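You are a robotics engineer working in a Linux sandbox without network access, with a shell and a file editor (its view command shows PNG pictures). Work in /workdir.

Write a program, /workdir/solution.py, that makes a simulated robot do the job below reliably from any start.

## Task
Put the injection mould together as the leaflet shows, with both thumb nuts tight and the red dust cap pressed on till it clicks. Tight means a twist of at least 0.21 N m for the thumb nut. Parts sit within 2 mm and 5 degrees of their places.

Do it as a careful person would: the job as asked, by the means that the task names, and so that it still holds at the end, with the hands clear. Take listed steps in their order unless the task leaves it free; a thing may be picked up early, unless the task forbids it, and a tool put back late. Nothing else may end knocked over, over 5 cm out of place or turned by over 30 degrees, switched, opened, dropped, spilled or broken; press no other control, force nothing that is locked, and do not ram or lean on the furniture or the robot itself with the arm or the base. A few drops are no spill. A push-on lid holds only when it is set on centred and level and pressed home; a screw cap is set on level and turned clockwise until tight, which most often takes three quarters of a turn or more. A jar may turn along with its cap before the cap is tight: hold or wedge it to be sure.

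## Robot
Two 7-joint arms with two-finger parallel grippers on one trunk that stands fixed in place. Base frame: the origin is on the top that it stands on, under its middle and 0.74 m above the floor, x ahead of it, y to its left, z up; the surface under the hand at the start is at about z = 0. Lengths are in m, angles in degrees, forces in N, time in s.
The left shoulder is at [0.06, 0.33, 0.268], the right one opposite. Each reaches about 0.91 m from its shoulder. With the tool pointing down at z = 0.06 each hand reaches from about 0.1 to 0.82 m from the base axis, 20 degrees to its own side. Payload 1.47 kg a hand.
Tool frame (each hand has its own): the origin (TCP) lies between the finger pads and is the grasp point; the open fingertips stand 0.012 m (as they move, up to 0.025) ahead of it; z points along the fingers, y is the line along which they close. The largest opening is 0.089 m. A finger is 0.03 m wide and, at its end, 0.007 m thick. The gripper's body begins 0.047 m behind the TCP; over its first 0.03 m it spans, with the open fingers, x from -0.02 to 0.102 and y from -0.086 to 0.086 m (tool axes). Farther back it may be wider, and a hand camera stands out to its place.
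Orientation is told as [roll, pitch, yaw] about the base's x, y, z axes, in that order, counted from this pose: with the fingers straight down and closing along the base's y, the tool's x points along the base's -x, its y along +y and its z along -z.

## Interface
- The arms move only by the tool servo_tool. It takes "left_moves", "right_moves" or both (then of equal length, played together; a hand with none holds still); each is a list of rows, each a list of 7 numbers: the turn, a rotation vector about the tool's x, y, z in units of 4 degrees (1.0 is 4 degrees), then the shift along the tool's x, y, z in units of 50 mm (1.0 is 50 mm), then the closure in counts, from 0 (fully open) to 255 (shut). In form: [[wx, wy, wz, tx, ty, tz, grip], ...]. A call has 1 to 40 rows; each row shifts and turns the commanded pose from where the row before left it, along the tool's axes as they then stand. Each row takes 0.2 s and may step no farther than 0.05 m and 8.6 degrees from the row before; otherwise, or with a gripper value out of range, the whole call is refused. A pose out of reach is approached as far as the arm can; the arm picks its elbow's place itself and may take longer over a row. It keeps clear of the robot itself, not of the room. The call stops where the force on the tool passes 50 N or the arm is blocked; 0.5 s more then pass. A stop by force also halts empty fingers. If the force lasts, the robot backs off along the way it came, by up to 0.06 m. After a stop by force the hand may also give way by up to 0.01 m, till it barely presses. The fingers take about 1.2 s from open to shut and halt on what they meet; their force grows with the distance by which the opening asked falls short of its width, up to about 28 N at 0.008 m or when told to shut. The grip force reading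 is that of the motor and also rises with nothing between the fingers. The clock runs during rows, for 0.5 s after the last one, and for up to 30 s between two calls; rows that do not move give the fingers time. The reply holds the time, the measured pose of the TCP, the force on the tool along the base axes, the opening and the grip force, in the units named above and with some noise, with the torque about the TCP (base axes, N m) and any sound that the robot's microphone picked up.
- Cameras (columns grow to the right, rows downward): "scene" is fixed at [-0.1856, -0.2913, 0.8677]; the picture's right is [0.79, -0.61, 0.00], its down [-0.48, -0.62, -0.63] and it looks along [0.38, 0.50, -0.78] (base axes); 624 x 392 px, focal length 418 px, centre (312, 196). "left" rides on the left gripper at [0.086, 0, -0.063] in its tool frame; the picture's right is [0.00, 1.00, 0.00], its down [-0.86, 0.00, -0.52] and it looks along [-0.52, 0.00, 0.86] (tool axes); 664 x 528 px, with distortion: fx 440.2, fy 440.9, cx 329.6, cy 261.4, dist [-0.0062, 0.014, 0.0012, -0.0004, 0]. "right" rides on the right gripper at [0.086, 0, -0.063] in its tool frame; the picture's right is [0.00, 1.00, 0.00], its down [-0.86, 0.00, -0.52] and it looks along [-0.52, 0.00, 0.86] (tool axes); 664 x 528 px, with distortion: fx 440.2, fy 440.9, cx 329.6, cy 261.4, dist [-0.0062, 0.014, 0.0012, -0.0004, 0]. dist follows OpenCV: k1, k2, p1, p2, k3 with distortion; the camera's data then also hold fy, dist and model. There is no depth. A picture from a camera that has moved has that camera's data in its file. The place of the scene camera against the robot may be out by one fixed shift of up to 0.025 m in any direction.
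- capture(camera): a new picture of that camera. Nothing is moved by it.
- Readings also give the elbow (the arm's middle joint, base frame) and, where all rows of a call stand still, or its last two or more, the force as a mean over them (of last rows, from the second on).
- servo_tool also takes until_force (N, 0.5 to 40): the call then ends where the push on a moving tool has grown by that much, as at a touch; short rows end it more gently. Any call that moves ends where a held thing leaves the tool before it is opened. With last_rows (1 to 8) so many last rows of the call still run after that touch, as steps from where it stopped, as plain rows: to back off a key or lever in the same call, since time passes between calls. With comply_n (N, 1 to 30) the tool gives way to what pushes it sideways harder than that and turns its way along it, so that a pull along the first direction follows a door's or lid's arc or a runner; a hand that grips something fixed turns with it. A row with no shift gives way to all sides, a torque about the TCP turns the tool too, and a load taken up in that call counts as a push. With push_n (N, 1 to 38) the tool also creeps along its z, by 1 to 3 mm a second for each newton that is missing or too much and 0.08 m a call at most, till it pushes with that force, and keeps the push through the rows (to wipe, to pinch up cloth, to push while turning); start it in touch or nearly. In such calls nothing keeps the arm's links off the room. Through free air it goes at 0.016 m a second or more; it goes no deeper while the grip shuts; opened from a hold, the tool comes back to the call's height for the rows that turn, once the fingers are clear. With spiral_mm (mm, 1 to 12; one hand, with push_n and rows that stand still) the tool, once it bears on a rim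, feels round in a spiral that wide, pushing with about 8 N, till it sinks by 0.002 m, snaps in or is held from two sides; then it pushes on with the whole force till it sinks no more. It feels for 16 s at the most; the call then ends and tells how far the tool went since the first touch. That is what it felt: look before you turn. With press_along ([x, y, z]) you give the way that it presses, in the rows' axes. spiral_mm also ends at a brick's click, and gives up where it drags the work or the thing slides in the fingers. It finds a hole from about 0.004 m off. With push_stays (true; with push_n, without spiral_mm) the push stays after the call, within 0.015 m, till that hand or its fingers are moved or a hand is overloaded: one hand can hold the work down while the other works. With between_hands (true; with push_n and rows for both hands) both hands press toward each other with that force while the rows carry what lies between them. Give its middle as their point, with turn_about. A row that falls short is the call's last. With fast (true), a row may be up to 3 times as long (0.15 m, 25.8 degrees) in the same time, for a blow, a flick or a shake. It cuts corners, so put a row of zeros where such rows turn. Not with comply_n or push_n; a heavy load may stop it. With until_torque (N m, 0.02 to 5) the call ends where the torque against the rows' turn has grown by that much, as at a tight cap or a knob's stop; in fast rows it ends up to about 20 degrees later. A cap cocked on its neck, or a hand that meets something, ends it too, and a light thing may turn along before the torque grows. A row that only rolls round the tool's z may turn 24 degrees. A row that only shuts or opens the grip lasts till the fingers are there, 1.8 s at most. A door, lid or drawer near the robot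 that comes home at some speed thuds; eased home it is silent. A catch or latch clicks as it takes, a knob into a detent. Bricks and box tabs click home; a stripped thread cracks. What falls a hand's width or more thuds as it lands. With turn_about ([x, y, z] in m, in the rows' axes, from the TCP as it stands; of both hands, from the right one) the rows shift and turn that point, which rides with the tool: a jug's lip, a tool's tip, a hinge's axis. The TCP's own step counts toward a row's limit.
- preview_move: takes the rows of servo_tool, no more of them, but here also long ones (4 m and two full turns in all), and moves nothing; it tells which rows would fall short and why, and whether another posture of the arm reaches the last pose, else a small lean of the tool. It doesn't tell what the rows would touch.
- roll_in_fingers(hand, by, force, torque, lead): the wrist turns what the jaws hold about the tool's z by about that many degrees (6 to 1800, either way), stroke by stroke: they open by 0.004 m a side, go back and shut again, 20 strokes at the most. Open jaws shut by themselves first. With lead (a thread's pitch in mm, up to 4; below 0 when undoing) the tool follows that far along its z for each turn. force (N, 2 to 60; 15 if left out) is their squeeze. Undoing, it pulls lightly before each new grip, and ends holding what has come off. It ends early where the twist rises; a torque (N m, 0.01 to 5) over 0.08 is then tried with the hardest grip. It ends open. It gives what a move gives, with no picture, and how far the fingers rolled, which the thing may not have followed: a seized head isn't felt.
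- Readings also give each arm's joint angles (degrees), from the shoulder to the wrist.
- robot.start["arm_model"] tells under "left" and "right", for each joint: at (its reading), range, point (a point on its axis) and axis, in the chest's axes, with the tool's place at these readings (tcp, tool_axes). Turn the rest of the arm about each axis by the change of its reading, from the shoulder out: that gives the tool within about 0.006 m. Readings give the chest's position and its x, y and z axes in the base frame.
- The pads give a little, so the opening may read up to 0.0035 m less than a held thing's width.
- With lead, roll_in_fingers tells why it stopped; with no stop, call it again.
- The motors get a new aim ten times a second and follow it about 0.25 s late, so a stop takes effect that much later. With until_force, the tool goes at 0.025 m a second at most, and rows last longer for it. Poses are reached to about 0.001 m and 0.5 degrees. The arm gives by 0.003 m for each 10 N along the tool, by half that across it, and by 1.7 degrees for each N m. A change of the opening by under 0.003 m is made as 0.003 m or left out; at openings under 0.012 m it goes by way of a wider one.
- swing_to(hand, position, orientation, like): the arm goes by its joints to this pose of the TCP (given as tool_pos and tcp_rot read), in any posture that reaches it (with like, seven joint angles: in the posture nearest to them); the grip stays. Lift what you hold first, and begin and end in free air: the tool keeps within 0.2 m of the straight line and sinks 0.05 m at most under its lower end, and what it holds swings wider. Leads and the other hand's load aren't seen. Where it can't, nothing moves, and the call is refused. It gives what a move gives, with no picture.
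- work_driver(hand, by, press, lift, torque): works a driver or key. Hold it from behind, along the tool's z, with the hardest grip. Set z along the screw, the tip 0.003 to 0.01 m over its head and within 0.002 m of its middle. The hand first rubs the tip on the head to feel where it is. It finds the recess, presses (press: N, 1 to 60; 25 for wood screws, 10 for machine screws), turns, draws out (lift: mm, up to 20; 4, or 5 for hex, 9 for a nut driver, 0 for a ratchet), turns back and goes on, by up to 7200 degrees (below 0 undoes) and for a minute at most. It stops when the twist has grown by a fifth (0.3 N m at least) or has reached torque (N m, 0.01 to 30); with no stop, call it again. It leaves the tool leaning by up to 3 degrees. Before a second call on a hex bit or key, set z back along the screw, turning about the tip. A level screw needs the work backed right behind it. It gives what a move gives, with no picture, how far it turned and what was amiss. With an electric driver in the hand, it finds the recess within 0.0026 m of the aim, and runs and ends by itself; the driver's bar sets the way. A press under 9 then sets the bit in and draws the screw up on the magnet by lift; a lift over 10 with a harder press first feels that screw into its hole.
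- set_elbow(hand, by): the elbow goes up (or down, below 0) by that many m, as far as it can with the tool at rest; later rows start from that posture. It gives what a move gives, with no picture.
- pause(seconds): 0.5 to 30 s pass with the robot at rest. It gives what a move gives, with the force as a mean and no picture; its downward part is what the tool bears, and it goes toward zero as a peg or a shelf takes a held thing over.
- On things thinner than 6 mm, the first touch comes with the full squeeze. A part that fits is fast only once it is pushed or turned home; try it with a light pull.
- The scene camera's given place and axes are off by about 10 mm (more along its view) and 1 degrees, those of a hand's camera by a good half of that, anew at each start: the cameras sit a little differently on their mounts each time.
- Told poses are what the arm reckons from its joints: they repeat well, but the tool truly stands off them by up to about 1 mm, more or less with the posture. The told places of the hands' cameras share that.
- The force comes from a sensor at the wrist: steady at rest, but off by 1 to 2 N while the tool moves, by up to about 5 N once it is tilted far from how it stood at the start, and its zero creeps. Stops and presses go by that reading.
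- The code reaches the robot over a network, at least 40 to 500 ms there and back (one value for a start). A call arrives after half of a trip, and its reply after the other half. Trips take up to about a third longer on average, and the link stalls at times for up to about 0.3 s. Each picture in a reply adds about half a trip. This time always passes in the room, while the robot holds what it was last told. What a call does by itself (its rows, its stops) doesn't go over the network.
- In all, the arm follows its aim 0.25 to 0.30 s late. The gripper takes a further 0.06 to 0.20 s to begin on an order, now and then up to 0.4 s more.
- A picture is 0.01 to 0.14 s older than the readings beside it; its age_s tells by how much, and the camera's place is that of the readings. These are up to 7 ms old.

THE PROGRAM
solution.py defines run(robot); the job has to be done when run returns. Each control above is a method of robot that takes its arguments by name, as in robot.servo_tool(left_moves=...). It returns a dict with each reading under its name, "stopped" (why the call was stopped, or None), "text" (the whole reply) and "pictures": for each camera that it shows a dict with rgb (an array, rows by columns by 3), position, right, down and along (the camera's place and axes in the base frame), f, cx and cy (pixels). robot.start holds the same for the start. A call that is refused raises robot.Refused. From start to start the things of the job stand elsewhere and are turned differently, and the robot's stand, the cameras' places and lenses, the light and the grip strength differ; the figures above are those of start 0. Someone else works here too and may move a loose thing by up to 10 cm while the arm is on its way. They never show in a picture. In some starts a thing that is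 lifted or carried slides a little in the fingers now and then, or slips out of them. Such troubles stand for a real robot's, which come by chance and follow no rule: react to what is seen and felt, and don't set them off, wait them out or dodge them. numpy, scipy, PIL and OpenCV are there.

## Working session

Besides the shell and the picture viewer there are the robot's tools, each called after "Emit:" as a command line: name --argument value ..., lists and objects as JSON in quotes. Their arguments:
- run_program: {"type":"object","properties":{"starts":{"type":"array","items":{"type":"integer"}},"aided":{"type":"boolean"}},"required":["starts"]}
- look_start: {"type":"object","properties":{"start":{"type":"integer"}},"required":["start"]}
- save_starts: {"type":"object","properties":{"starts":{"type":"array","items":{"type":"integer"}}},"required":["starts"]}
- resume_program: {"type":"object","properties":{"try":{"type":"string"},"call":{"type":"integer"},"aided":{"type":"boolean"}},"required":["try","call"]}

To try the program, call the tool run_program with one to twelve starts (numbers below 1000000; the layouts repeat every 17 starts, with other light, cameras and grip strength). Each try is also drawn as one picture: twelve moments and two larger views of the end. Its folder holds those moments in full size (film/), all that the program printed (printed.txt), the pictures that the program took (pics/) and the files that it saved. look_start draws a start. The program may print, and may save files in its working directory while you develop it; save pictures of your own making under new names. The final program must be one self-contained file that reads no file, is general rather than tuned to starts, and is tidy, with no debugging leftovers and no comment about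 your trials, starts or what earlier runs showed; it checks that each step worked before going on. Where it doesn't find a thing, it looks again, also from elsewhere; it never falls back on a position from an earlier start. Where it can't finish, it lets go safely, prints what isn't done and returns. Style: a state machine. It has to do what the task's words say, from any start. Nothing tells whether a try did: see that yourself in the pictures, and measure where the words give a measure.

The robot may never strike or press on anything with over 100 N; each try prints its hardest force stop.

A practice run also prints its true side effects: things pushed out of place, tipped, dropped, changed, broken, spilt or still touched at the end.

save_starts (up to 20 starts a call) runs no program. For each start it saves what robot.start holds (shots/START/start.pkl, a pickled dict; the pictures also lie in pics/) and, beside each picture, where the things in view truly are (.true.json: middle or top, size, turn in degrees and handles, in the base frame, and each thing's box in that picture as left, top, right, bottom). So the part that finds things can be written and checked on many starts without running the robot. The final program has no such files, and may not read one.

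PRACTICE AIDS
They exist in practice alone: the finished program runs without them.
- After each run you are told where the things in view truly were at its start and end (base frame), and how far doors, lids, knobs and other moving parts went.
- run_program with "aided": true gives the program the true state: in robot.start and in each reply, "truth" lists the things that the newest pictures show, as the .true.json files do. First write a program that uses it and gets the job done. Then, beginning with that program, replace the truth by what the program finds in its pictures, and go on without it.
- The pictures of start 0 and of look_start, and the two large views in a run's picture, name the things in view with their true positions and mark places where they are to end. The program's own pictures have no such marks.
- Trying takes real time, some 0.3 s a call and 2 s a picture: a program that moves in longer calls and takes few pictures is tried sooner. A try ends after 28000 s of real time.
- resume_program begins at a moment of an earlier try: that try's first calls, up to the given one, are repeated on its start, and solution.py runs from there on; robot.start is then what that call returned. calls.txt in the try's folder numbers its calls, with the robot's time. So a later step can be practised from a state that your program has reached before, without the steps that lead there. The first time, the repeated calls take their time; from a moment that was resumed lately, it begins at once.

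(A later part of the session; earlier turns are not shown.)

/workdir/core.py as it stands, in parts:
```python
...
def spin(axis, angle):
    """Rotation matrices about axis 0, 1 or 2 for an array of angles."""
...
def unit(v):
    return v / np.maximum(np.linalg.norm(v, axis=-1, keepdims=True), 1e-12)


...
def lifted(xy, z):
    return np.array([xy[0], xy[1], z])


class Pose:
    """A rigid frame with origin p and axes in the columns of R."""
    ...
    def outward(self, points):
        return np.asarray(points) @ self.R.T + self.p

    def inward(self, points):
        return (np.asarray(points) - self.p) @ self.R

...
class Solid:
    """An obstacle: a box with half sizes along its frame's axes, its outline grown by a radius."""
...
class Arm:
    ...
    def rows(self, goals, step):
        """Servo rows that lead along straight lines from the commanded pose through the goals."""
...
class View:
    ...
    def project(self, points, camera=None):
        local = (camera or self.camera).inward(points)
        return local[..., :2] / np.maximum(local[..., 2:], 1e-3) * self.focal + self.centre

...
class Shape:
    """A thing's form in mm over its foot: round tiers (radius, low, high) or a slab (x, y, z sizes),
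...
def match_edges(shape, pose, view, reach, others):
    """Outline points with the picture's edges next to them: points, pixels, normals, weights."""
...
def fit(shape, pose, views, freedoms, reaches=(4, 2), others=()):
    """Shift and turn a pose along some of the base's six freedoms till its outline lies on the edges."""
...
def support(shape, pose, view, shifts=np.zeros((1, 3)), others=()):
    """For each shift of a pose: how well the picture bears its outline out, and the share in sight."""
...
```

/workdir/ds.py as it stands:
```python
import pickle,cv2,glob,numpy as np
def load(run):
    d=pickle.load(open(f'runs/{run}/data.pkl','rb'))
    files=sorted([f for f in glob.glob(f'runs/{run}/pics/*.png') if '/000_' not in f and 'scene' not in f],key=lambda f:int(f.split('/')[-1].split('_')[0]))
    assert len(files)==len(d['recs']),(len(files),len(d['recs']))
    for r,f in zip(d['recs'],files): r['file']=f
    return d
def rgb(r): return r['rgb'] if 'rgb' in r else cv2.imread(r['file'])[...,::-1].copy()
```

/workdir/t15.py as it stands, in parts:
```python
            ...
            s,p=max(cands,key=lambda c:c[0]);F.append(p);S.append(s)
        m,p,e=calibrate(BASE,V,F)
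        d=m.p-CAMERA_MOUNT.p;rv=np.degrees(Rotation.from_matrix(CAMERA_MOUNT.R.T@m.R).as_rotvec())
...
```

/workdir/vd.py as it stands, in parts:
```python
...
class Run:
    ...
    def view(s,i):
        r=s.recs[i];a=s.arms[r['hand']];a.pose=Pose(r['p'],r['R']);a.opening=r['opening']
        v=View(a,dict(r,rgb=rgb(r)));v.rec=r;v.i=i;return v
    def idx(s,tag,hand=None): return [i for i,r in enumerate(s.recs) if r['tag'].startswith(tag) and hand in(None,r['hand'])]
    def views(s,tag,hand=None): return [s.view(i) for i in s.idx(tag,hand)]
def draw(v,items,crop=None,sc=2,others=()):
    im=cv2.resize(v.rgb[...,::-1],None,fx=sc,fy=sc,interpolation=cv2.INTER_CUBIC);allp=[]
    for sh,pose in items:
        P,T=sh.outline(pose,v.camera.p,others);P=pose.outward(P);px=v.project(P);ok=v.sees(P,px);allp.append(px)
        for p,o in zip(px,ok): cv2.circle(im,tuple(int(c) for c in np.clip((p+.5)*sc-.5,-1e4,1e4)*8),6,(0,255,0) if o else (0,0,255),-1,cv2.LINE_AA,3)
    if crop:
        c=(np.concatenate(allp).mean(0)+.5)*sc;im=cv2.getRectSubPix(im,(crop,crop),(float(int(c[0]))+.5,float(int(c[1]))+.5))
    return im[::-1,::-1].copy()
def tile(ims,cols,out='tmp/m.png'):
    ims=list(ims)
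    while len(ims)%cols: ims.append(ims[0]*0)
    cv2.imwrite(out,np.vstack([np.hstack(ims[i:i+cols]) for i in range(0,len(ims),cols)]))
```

```bash
cd /workdir && sed -i 's/        m,p,e=calibrate(BASE,V,F)/        V,F=zip(*[(v,f) for v,f,s in zip(V,F,S) if s>.6]);m,p,e=calibrate(BASE,V,F)/' t15.py && python3 t15.py >/dev/null; cat > shp.py <<'E'
from vd import *
SH={'core insert':Shape([(17,1,18),(12.5,18,31)],rims=[(0,0,32,11.5),(0,0,32,5.2)],spacing=1.5),
'core pin':Shape([(4,1,43)],rims=[(0,0,44,3)],spacing=1),
'guide pillar':Shape([(6,1.5,40.5)],rims=[(0,0,42,4.5)],spacing=1),
'thumb nut':Shape([(8,0,8),(14,8,18)],rims=[(0,0,18,4.2)],spacing=1.5),
'sprue bush':Shape([(6,1,19.5),(11,19.5,39)],rims=[(0,0,40,10)],spacing=1.5),
'locating ring':Shape([(19,0,10)],rims=[(0,0,10,11.5)],spacing=1.5),
'dust cap':Shape([(14,0,12.5)],spacing=1.5)}
def square(reach,step):
    s=np.arange(-reach,reach+1e-9,step);return np.stack([*np.meshgrid(s,s),np.zeros((len(s),)*2)],-1).reshape(-1,3)
def target(v):
    name=v.rec['tag'].split(' ',1)[1];ts=[t for t in v.rec['truth'] if t['name']==name]
    if not ts: return name,None,None
    t=min(ts,key=lambda t:np.hypot(*(np.array(t['centre'])-v.tool.p)[:2]))
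    return name,t,Pose(lifted(t['centre'],t['foot_top_z'][0]))
E
cat > t16.py <<'E'
from shp import *
ims=[]
for name,sh in SH.items():
    for n,tag in(('009_start4','close'),('009_start7','gripped'),('009_start10','gripped'),('009_start13','near')):
        R=Run(n);v=R.view(R.idx(tag+' '+name)[0]);_,t,p=target(v);p=fit(sh,p,[v],(0,1),(8,4,2))
        ims.append(draw(v,[(sh,p)],crop=390,sc=3 if tag=='close' else 2))
tile(ims[:16],4,'tmp/m1.png');tile(ims[16:],4,'tmp/m2.png')
E
python3 t16.py
```

```text
(no output)
```

View /workdir/tmp/m1.png

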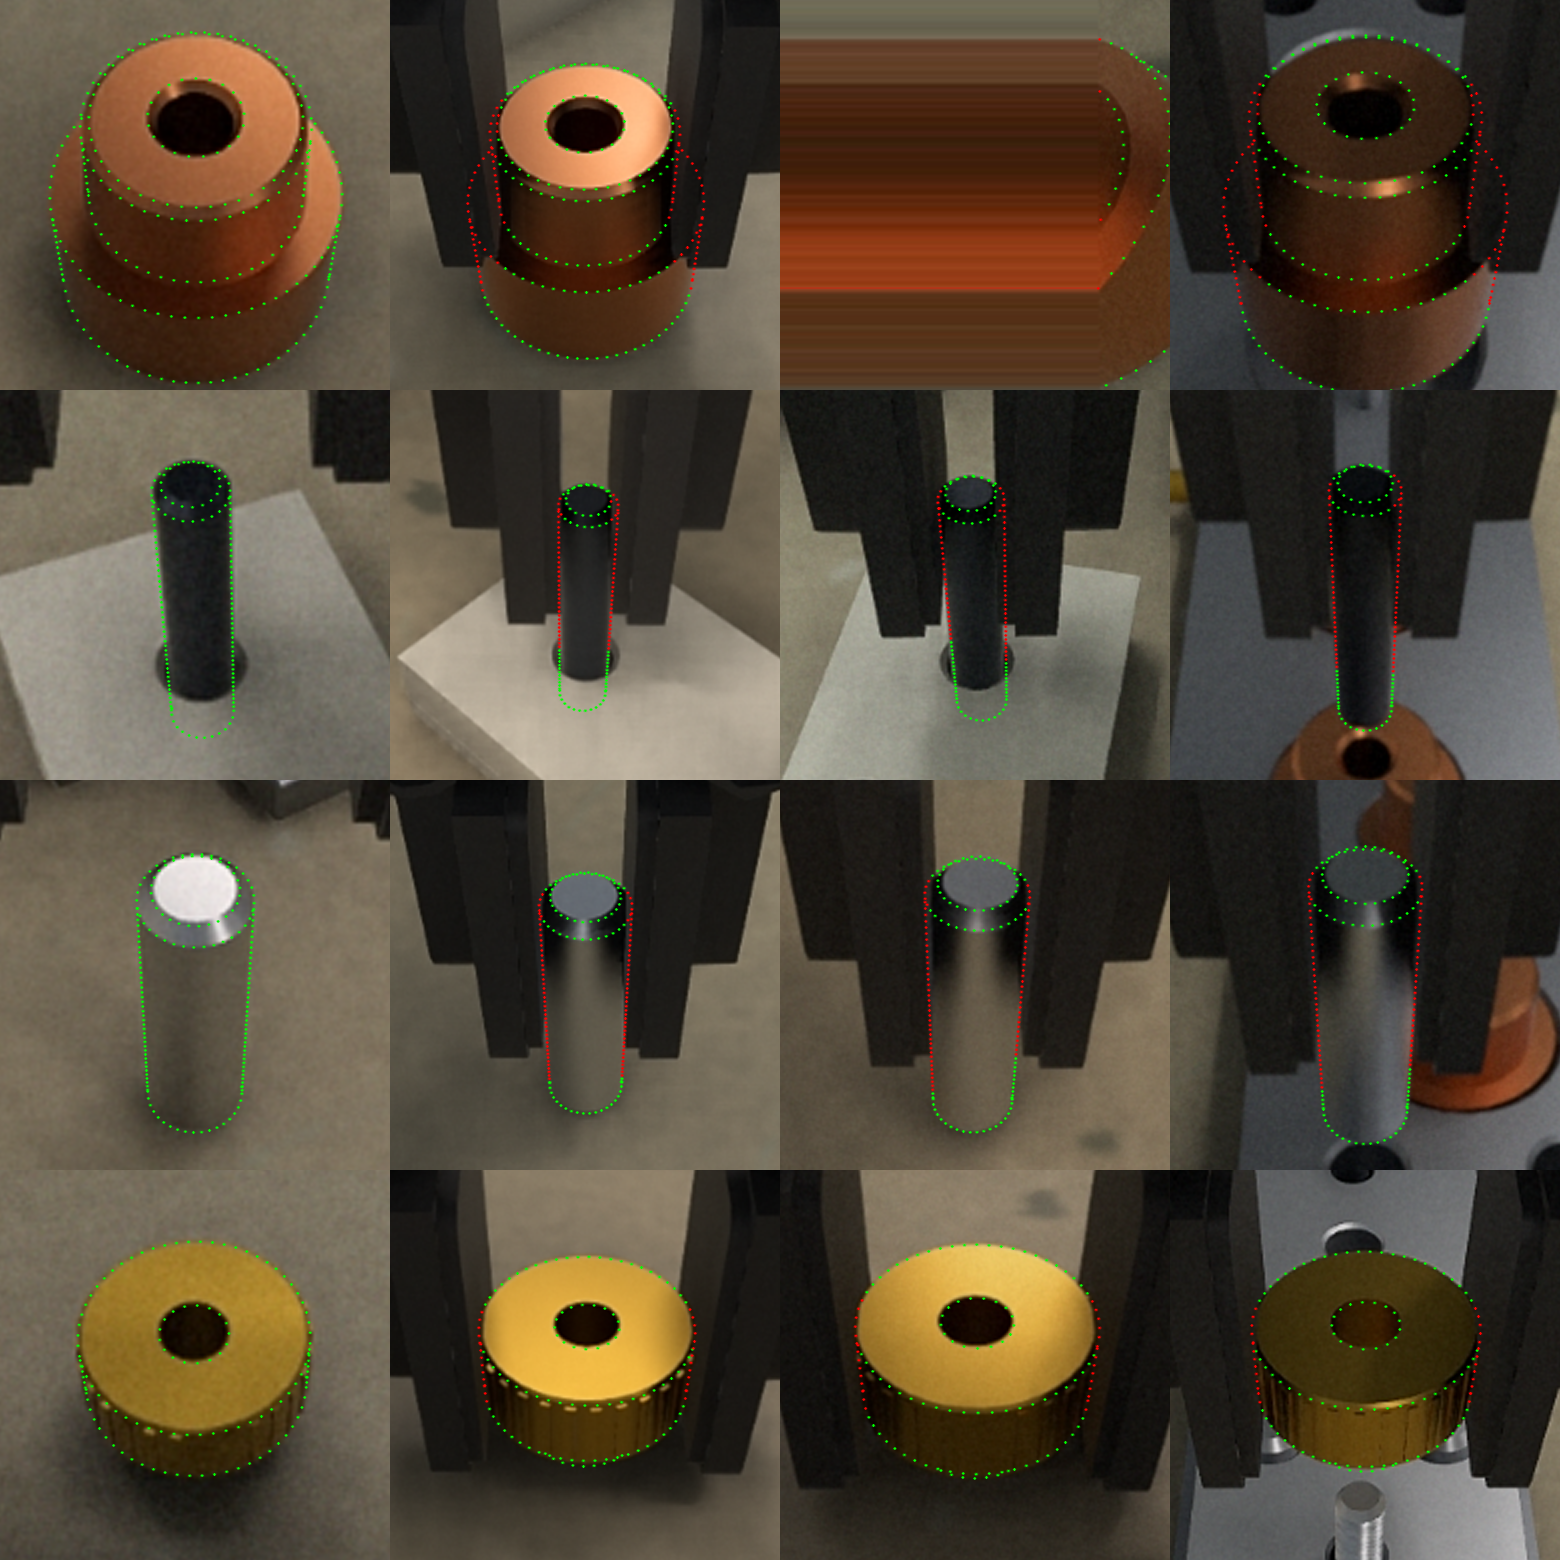

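View /workdir/tmp/m2.png

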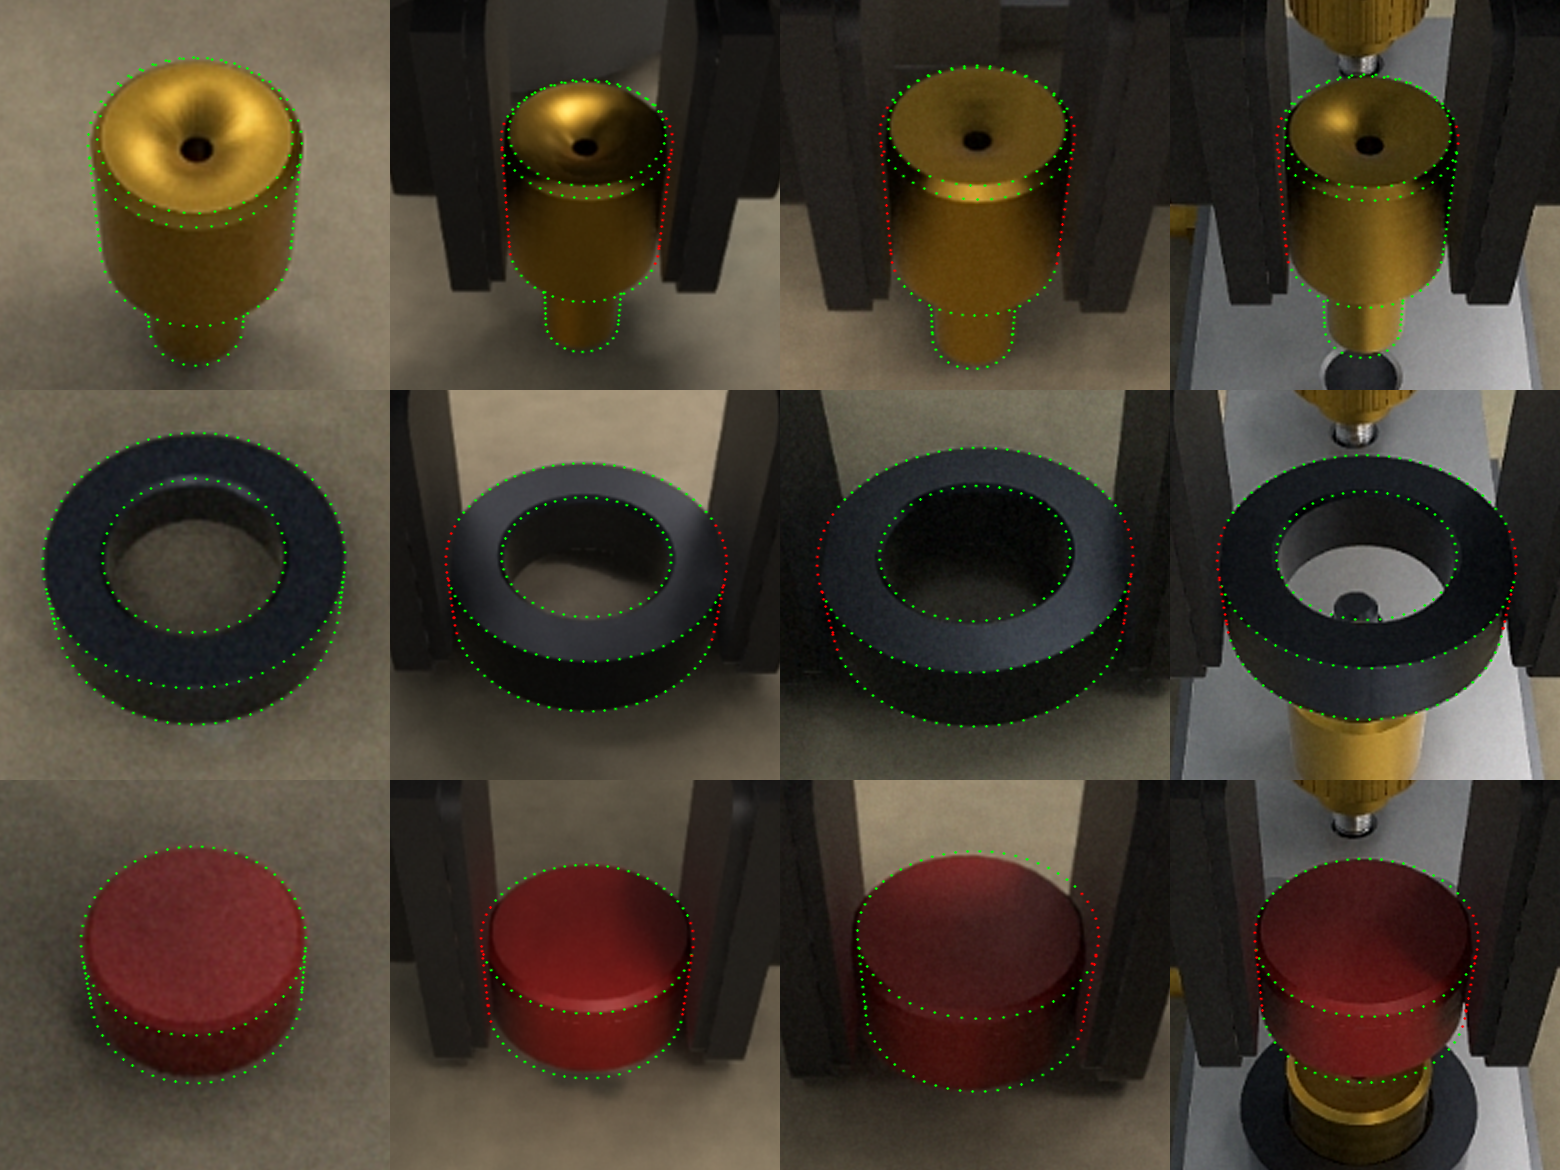

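```bash
cd /workdir && cat > t17.py <<'E'
from shp import *
D={'core insert':([(17,1,18),(12.5,18,31)],[(0,0,32,11.5),(0,0,32,5.2)]),
'core pin':([(4,1,43)],[(0,0,44,3)]),
'guide pillar':([(6,1.8,40.2)],[(0,0,42,4.2)]),
'thumb nut':([(8,0,8),(14,9,17)],[(0,0,18,13.6),(0,0,18,4.2)]),
'sprue bush':([(6,1,19.5),(11,19.5,39)],[(0,0,40,10)]),
'locating ring':([(19,0,10)],[(0,0,10,12)]),
'dust cap':([(14,0.5,11.5)],[(0,0,12.5,13)])}
Rs=[Run(n) for n in RUNS]
for name,(tiers,rims) in D.items():
    sh=Shape(tiers,rims=rims,spacing=1);rows={}
    for R in Rs:
        for tag in('close','gripped','near'):
            for i in R.idx(tag+' '+name)[:1]:
                v=R.view(i);_,t,p=target(v)
                if t is None or np.linalg.norm((p.p-v.tool.p)[:2])>.03: continue
                oth=[Solid(Pose(lifted(p.p,.008)),[.03,.03,.008])] if name=='core pin' and tag!='near' else []
                p=fit(sh,p,[v],(0,1),(8,4,2),oth)
                P,E,N,W=match_edges(sh,p,v,3,oth);px=v.project(p.outward(P));res=((E-px)*N).sum(1)
                rad=unit(P*[1,1,0]);dr=((v.project(p.outward(P+rad*MM))-px)*N).sum(1);dz=((v.project(p.outward(P+UP*MM))-px)*N).sum(1)
                for q,a,b,c,w in zip(P,dr,dz,res,W):
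                    r=round(np.hypot(*q[:2])*1e3,1);z=round(q[2]*1e3,2)
                    key=(r,z) if any(abs(z-e)<1e-3 for e in [x for t in tiers for x in t[1:]]+[x[2] for x in rims]) else (r,'side')
                    rows.setdefault(key,[]).append((a,b,c,w))
    print(name)
    for k,r in rows.items():
        r=np.array(r)
        if len(r)<60: continue
        o=least_squares(lambda x:np.r_[r[:,3]*(r[:,:2]@x-r[:,2]),x*1.5],[0,0],loss='cauchy',f_scale=.3)
        print('  ',k,len(r),'dr,dz',o.x,'clear %.2f'%r[:,3].mean(),'mad %.2f'%np.median(np.abs(r[:,:2]@o.x-r[:,2])))
E
python3 t17.py
```

```text
core insert
   (np.float64(11.5), np.float64(32.0)) 2706 dr,dz [-0.21 -0.02] clear 0.86 mad 0.39
   (np.float64(5.2), np.float64(32.0)) 1248 dr,dz [-0.14  0.06] clear 0.85 mad 0.28
   (np.float64(17.0), np.float64(1.0)) 1835 dr,dz [-0.16 -0.26] clear 0.88 mad 0.20
   (np.float64(17.0), np.float64(18.0)) 1598 dr,dz [-0.03 -0.18] clear 0.88 mad 0.26
   (np.float64(12.5), np.float64(18.0)) 1282 dr,dz [ 0.4  -0.24] clear 0.78 mad 0.53
   (np.float64(12.5), np.float64(31.0)) 2582 dr,dz [-0.25 -0.08] clear 0.86 mad 0.42
   (np.float64(17.0), 'side') 480 dr,dz [-0.33  0.  ] clear 0.84 mad 0.66
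   (np.float64(12.5), 'side') 338 dr,dz [-0.04  0.  ] clear 0.76 mad 0.85
core pin
   (np.float64(3.0), np.float64(44.0)) 738 dr,dz [-0.1   0.04] clear 0.84 mad 0.65
   (np.float64(4.0), np.float64(43.0)) 827 dr,dz [-0.07 -0.07] clear 0.84 mad 0.43
   (np.float64(4.0), 'side') 1662 dr,dz [-0.12  0.  ] clear 0.85 mad 0.51
   (np.float64(4.0), np.float64(1.0)) 194 dr,dz [-0.13  0.28] clear 0.90 mad 0.55
guide pillar
   (np.float64(4.2), np.float64(42.0)) 1092 dr,dz [0.04 0.03] clear 0.81 mad 0.26
   (np.float64(6.0), np.float64(1.8)) 835 dr,dz [-0.09 -0.19] clear 0.64 mad 0.47
   (np.float64(6.0), np.float64(40.2)) 1281 dr,dz [ 0.   -0.02] clear 0.78 mad 0.36
   (np.float64(6.0), 'side') 1552 dr,dz [-0.05  0.  ] clear 0.64 mad 0.21
thumb nut
   (np.float64(13.6), np.float64(18.0)) 3121 dr,dz [ 0.02 -0.08] clear 0.89 mad 0.40
   (np.float64(4.2), np.float64(18.0)) 1066 dr,dz [ 0.   -0.04] clear 0.92 mad 0.25
   (np.float64(14.0), np.float64(9.0)) 1500 dr,dz [0.32 0.51] clear 0.75 mad 1.18
   (np.float64(14.0), np.float64(17.0)) 3032 dr,dz [0.09 0.39] clear 0.89 mad 0.51
   (np.float64(14.0), 'side') 243 dr,dz [0.22 0.  ] clear 0.93 mad 0.35
   (np.float64(8.0), np.float64(0.0)) 461 dr,dz [0.27 0.28] clear 0.83 mad 0.98
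sprue bush
   (np.float64(10.0), np.float64(40.0)) 2567 dr,dz [-0.11 -0.09] clear 0.87 mad 0.68
   (np.float64(6.0), np.float64(1.0)) 827 dr,dz [-0.29  0.78] clear 0.79 mad 0.87
   (np.float64(11.0), np.float64(19.5)) 1267 dr,dz [-0.24  0.28] clear 0.80 mad 0.75
   (np.float64(11.0), np.float64(39.0)) 2527 dr,dz [-0.09 -0.16] clear 0.86 mad 0.66
   (np.float64(6.0), 'side') 514 dr,dz [-0.14  0.  ] clear 0.81 mad 0.96
   (np.float64(11.0), 'side') 697 dr,dz [-0.12  0.  ] clear 0.84 mad 0.74
locating ring
   (np.float64(12.0), np.float64(10.0)) 3150 dr,dz [ 0.01 -0.01] clear 0.81 mad 0.33
   (np.float64(19.0), np.float64(0.0)) 2131 dr,dz [-0.09 -0.01] clear 0.83 mad 0.20
   (np.float64(19.0), np.float64(10.0)) 4390 dr,dz [-0.1  -0.14] clear 0.85 mad 0.25
   (np.float64(19.0), 'side') 427 dr,dz [-0.21  0.  ] clear 0.83 mad 0.49
dust cap
   (np.float64(13.0), np.float64(12.5)) 3396 dr,dz [-0.03  0.03] clear 0.86 mad 0.31
   (np.float64(14.0), np.float64(0.5)) 1577 dr,dz [-0.21 -0.6 ] clear 0.90 mad 0.24
   (np.float64(14.0), np.float64(11.5)) 3201 dr,dz [-0.03  0.  ] clear 0.86 mad 0.29
   (np.float64(14.0), 'side') 360 dr,dz [-0.25  0.  ] clear 0.91 mad 0.35
```

```bash
cd /workdir && cat > t18.py <<'E'
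from shp import *
def four(x,y): return [(a*x,b*y) for a in((1,-1) if x else(1,)) for b in((1,-1) if y else(1,))]
D={'cavity plate':((58,200,20),[(x,y,20,r) for X,Y,r in((0,0,7),(0,27,5),(16,56,7.2),(0,83,5)) for x,y in four(X,Y)]),
'pin block':((44,140,16),[(0,y,16,5.5) for y in(-44,0,44)]),'pillar block':((44,179,16),[(0,y,16,7.5) for y in(-67.5,-22.5,22.5,67.5)]),
'base':((72,200,30),[(x,y,30,r) for X,Y,r in((0,27,18.2),(16,56,7.2)) for x,y in four(X,Y)])}
Rs=[Run(n) for n in RUNS];ims=[]
for name,(slab,rims) in D.items():
    sh=Shape(slab=slab,rims=rims,spacing=1.5);rows={};cnt=0
    for R in Rs:
        for i in {'cavity plate':R.idx('close cavity')+R.idx('hover cavity'),'pin block':R.idx('close core pin')[-1:]+R.idx('hover core pin')[-1:],'pillar block':R.idx('hover guide'),'base':R.idx('calib')[:3]}[name]:
                ts=[t for t in R.recs[i]['truth'] if t['name']==name] if name!='base' else [dict(centre=R.base,yaw=90)]
                if not ts: continue
                t=ts[0];v=R.view(i);p=Pose(lifted(t['centre'],0),spin(2,np.radians(t['yaw']+90)))
                if support(sh,p,v)[1][0]<.6: continue
                p=fit(sh,p,[v],(0,1,2,5),(8,4,2));cnt+=1
                if cnt<3: ims.append(draw(v,[(sh,p)],sc=1));print(t)
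                P,E,N,W=match_edges(sh,p,v,3,[]);px=v.project(p.outward(P));res=((E-px)*N).sum(1)
                dx,dy=[((v.project(p.outward(P+np.eye(3)[k]*MM))-px)*N).sum(1) for k in(0,1)]
                for q,a,b,c,w in zip(P*1e3,dx,dy,res,W):
                    rim=[r for r in rims if abs(np.hypot(*(q[:2]-r[:2]))-r[3])<1e-3]
                    if rim: r=rim[0];u=unit(q[:2]-r[:2]);rows.setdefault((abs(r[0]),abs(r[1]),r[3]),[]).append((a*np.sign(r[0]),b*np.sign(r[1]),a*u[0]+b*u[1],c,w))
                    else: rows.setdefault('slab',[]).append((a*np.sign(q[0]),b*np.sign(q[1]),0,c,w))
    print(name,cnt)
    for k,r in rows.items():
        r=np.array(r)
        o=least_squares(lambda x:np.r_[r[:,4]*(r[:,:3]@x-r[:,3]),x*1.5],[0,0,0],loss='cauchy',f_scale=.3)
        print('  ',k,len(r),'dx,dy,dr',o.x,'clear %.2f'%r[:,4].mean(),'mad %.2f'%np.median(np.abs(r[:,:3]@o.x-r[:,3])))
tile(ims[:6],3)
E
python3 t18.py
```

```text
{'name': 'cavity plate', 'centre': [0.412, 0.17, 0.01], 'size': [0.2, 0.058, 0.02], 'yaw': -86.0, 'tilt': 0, 'foot_top_z': [0.0, 0.02]}
{'name': 'cavity plate', 'centre': [0.412, 0.17, 0.01], 'size': [0.2, 0.058, 0.02], 'yaw': -86.0, 'tilt': 0, 'foot_top_z': [0.0, 0.02]}
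cavity plate 28
   (0, 0, 7) 812 dx,dy,dr [ 0.    0.   -0.29] clear 0.80 mad 0.81
   (0, 27, 5) 1120 dx,dy,dr [ 0.    0.08 -0.12] clear 0.92 mad 0.41
   (16, 56, 7.2) 3360 dx,dy,dr [ 0.18 -0.13 -0.47] clear 0.79 mad 0.92
   (0, 83, 5) 807 dx,dy,dr [ 0.   -0.81 -0.61] clear 0.88 mad 0.35
   slab 7929 dx,dy,dr [ 0.01 -0.17  0.  ] clear 0.86 mad 0.10
{'name': 'pin block', 'centre': [0.299, -0.084, 0.008], 'size': [0.14, 0.044, 0.016], 'yaw': -127.0, 'tilt': 0, 'foot_top_z': [0.0, 0.016]}
{'name': 'pin block', 'centre': [0.299, -0.084, 0.008], 'size': [0.14, 0.044, 0.016], 'yaw': -127.0, 'tilt': 0, 'foot_top_z': [0.0, 0.016]}
pin block 28
   (0, 0, 5.5) 644 dx,dy,dr [0. 0. 0.] clear 0.45 mad 1.06
   (0, 44, 5.5) 1154 dx,dy,dr [0.   0.1  0.01] clear 0.45 mad 1.18
   slab 6263 dx,dy,dr [ 0.03 -0.03  0.  ] clear 0.82 mad 0.07
{'name': 'pillar block', 'centre': [0.26, 0.405, 0.008], 'size': [0.179, 0.044, 0.016], 'yaw': -90.0, 'tilt': 0, 'foot_top_z': [0.0, 0.016]}
{'name': 'pillar block', 'centre': [0.26, 0.505, 0.008], 'size': [0.179, 0.044, 0.016], 'yaw': -90.0, 'tilt': 0, 'foot_top_z': [0.0, 0.016]}
pillar block 11
   (0, 67.5, 7.5) 496 dx,dy,dr [ 0.   -0.21 -0.51] clear 0.86 mad 0.86
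   (0, 22.5, 7.5) 593 dx,dy,dr [ 0.   -0.2  -0.42] clear 0.83 mad 0.80
   slab 2464 dx,dy,dr [ 0.01 -0.01  0.  ] clear 0.84 mad 0.07
{'centre': array([0.28, 0.12, 0.  ]), 'yaw': 90}
{'centre': array([0.28, 0.12, 0.  ]), 'yaw': 90}
base 42
   (0, 27, 18.2) 6384 dx,dy,dr [ 0.   -0.05 -0.04] clear 0.80 mad 0.18
   (16, 56, 7.2) 5040 dx,dy,dr [-0.03  0.01 -0.21] clear 0.83 mad 0.33
   slab 14378 dx,dy,dr [ 0.06 -0.08  0.  ] clear 0.81 mad 0.16
```

View /workdir/tmp/m.png

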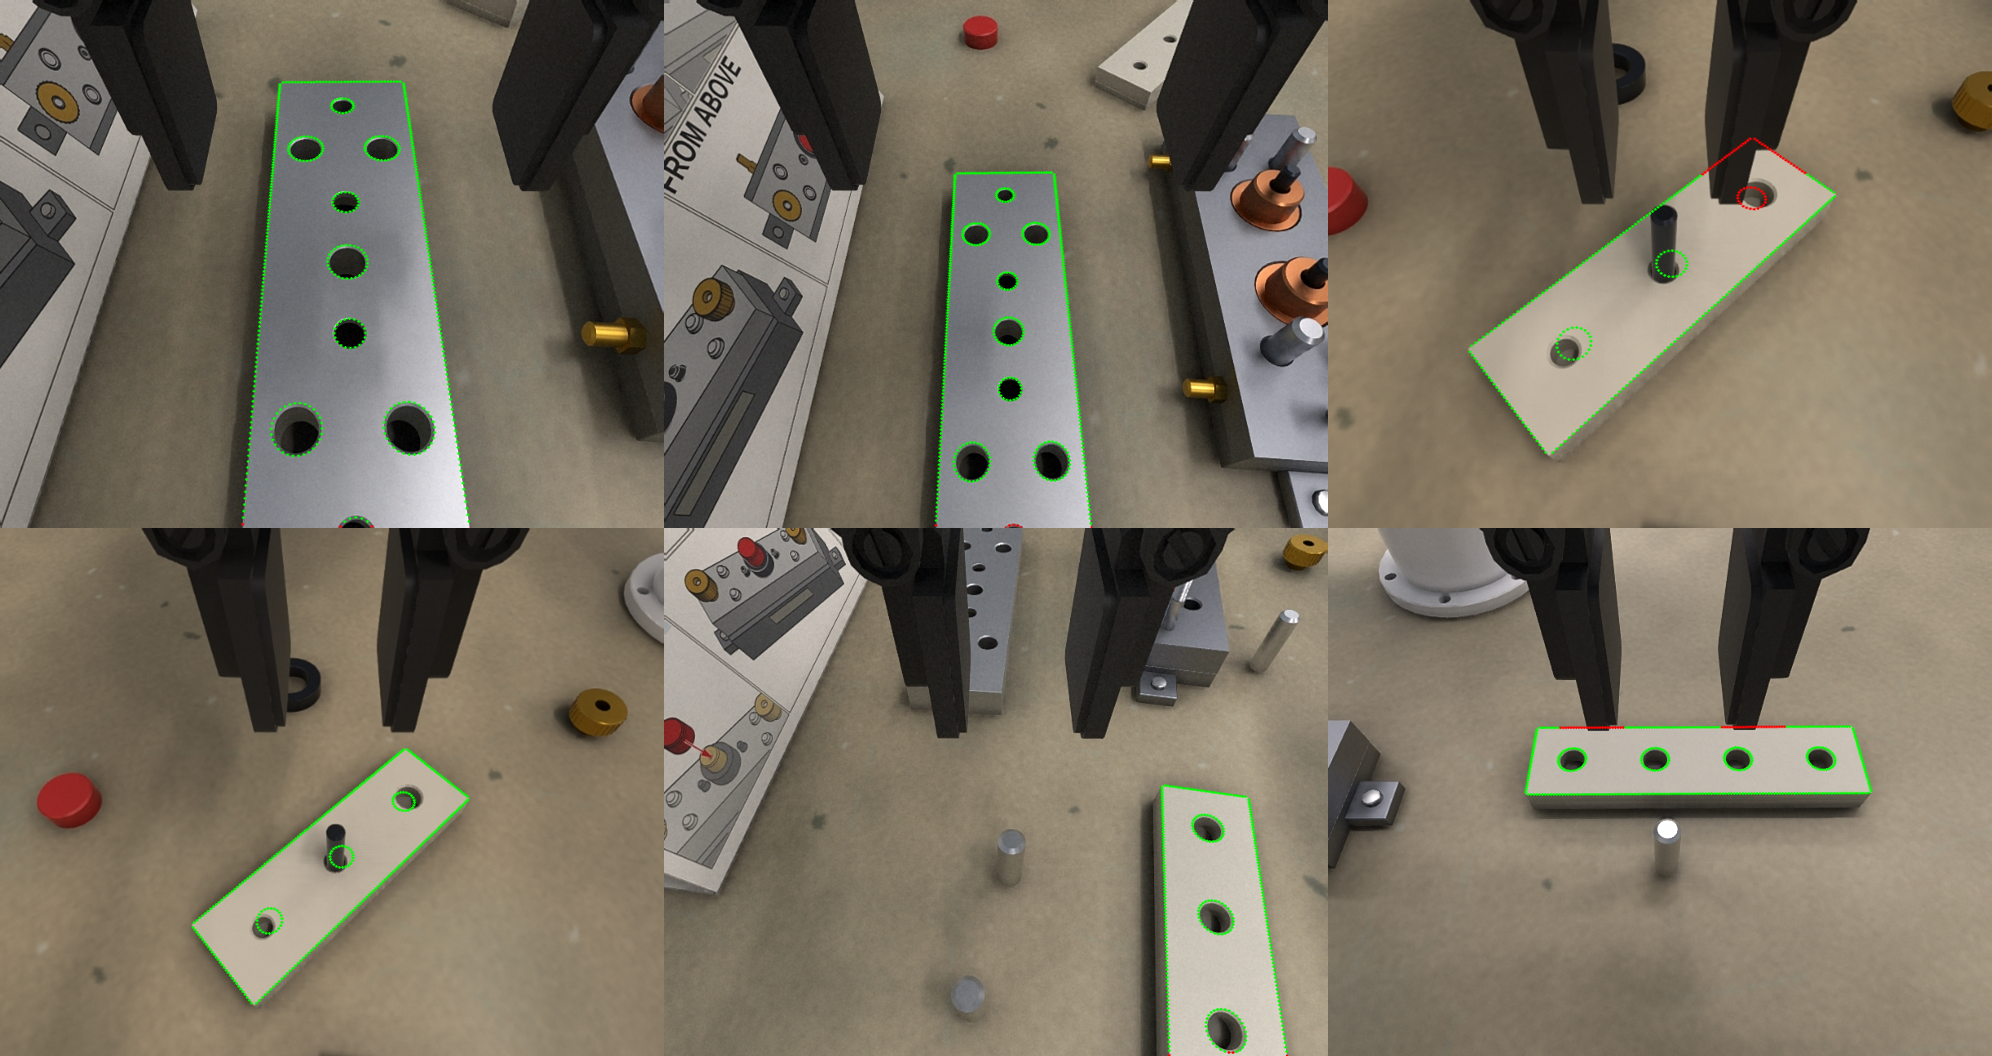

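```bash
cd /workdir && sed -i 's/((0,0,7),(0,27,5),(16,56,7.2),(0,83,5))/((0,0,6.9),(0,27,4.8),(16,56,6.9),(0,82,4.4))/; s/\[(0,y,16,5.5) for y in(-44,0,44)\]/[(0,y,16,5.5) for y in(-48,48)]/; s/(0,y,16,7.5) for y in(-67.5,-22.5,22.5,67.5)/(0,y,16,6.5) for y in(-67.5,-22.5,22.5,67.5)/' t18.py && python3 t18.py | grep -v name; cat > t19.py <<'E'
from shp import *
ST=Shape([(4,30,66)],rims=[(0,0,67,3)],spacing=1);ims=[];out=[]
for n in RUNS:
    R=Run(n)
    for h in('left','right'):
        V=R.views('calib',h);b=R.arms[h].base
        for s in(1,-1):
            p=fit(ST,b@Pose([0,s*.0825,0]),V,(0,1,2),(4,2,2));q=b.inward(p.p)*1e3;out.append([q[0],abs(q[1]),q[2]])
        if len(ims)<8: ims+=[draw(v,[(ST,p)],crop=300,sc=4) for v in V[:2]]
print(np.median(out,0),np.std(out,0));tile(ims,4)
import pickle
d=pickle.load(open('runs/006_start6/data.pkl','rb'));print(d['base'],[ (t['centre'],t['foot_top_z']) for t in d['recs'][-1]['truth'] if 'nut' in t['name']])
E
python3 t19.py
```

```text
cavity plate 28
   (0, 0, 6.9) 784 dx,dy,dr [ 0.    0.   -0.34] clear 0.85 mad 0.89
   (0, 27, 4.8) 1120 dx,dy,dr [ 0.    0.04 -0.  ] clear 0.93 mad 0.38
   (16, 56, 6.9) 3136 dx,dy,dr [-0.01 -0.29 -0.37] clear 0.86 mad 0.84
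   (0, 82, 4.4) 747 dx,dy,dr [ 0.    0.17 -0.05] clear 0.89 mad 0.30
   slab 7929 dx,dy,dr [ 0.   -0.16  0.  ] clear 0.86 mad 0.09
pin block 28
   (0, 48, 5.5) 1151 dx,dy,dr [0.   0.03 0.07] clear 0.76 mad 1.41
   slab 6265 dx,dy,dr [ 0.03 -0.03  0.  ] clear 0.82 mad 0.08
pillar block 11
   (0, 67.5, 6.5) 432 dx,dy,dr [ 0.   -0.32 -0.06] clear 0.89 mad 0.63
   (0, 22.5, 6.5) 522 dx,dy,dr [ 0.   -0.05 -0.06] clear 0.89 mad 0.64
   slab 2463 dx,dy,dr [ 0.03 -0.02  0.  ] clear 0.84 mad 0.09
{'centre': array([0.28, 0.12, 0.  ]), 'yaw': 90}
{'centre': array([0.28, 0.12, 0.  ]), 'yaw': 90}
base 42
   (0, 27, 18.2) 6384 dx,dy,dr [ 0.   -0.05 -0.04] clear 0.80 mad 0.18
   (16, 56, 7.2) 5040 dx,dy,dr [-0.03  0.01 -0.21] clear 0.83 mad 0.33
   slab 14378 dx,dy,dr [ 0.06 -0.08  0.  ] clear 0.81 mad 0.16
[-0.07 82.91 -1.11] [0.08 0.08 0.13]
[ 0.28 -0.08  0.  ] [([0.28, 0.003, 0.059], [0.05, 0.068]), ([0.28, -0.163, 0.059], [0.05, 0.068])]
```

View /workdir/tmp/m.png

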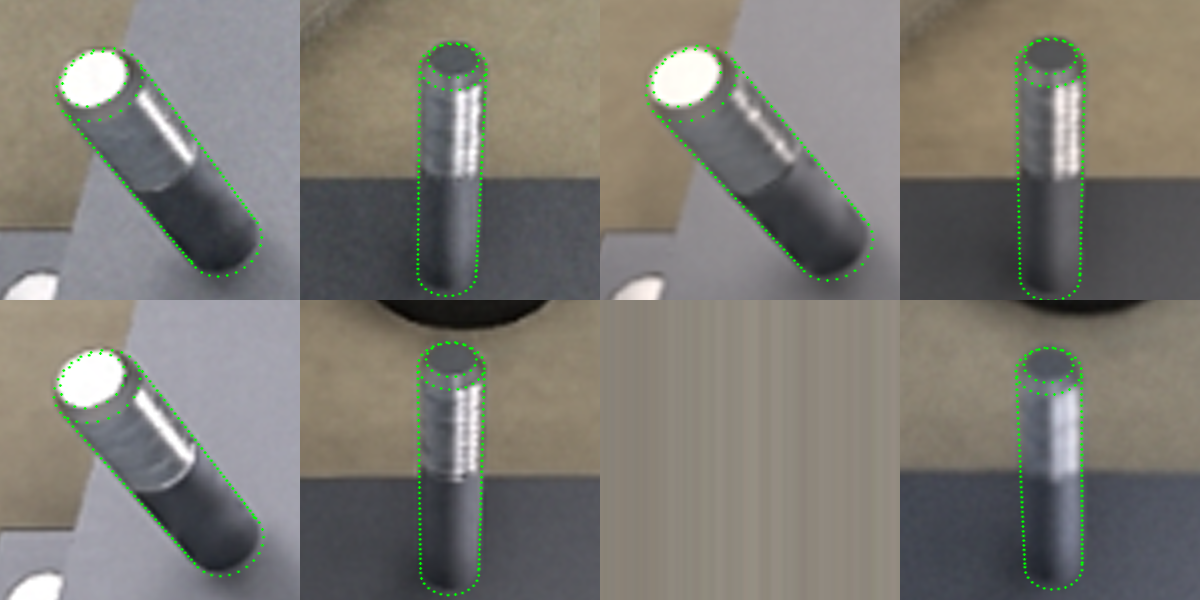

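```bash
cd /workdir && cat > t20.py <<'E'
from shp import *
def four(x,y): return [(a*x,b*y) for a in((1,-1) if x else(1,)) for b in((1,-1) if y else(1,))]
rims=[(x,y,z,r) for X,Y,z,r in((0,0,20,7.2),(0,0,19,6.2),(0,27,20,4.8),(16,56,20,7.2),(16,56,19,6.2),(0,83,20,5)) for x,y in four(X,Y)]
sh=Shape(slab=(58,200,20),rims=rims,spacing=1.5);sl=Shape(slab=(58,200,20));ims=[]
for n in('009_start4','009_start7'):
    R=Run(n);V=[R.view(R.idx(t+' cavity')[-1]) for t in('hover','close','gripped')];t=target(V[1])[1]
    p=fit(sl,Pose(lifted(t['centre'],0),spin(2,np.radians(t['yaw']+90))),V[:2],(0,1,5),(6,3,2))
    p=fit(sl,p,V[2:],(0,1,2,5),(4,2))
    ims+=[draw(V[1],[(sh,p)],sc=2)[:1000,350:950],draw(V[2],[(sh,p)],sc=2)[:1000,350:950]]
tile(ims,4)
E
python3 t20.py
```

```text
(no output)
```

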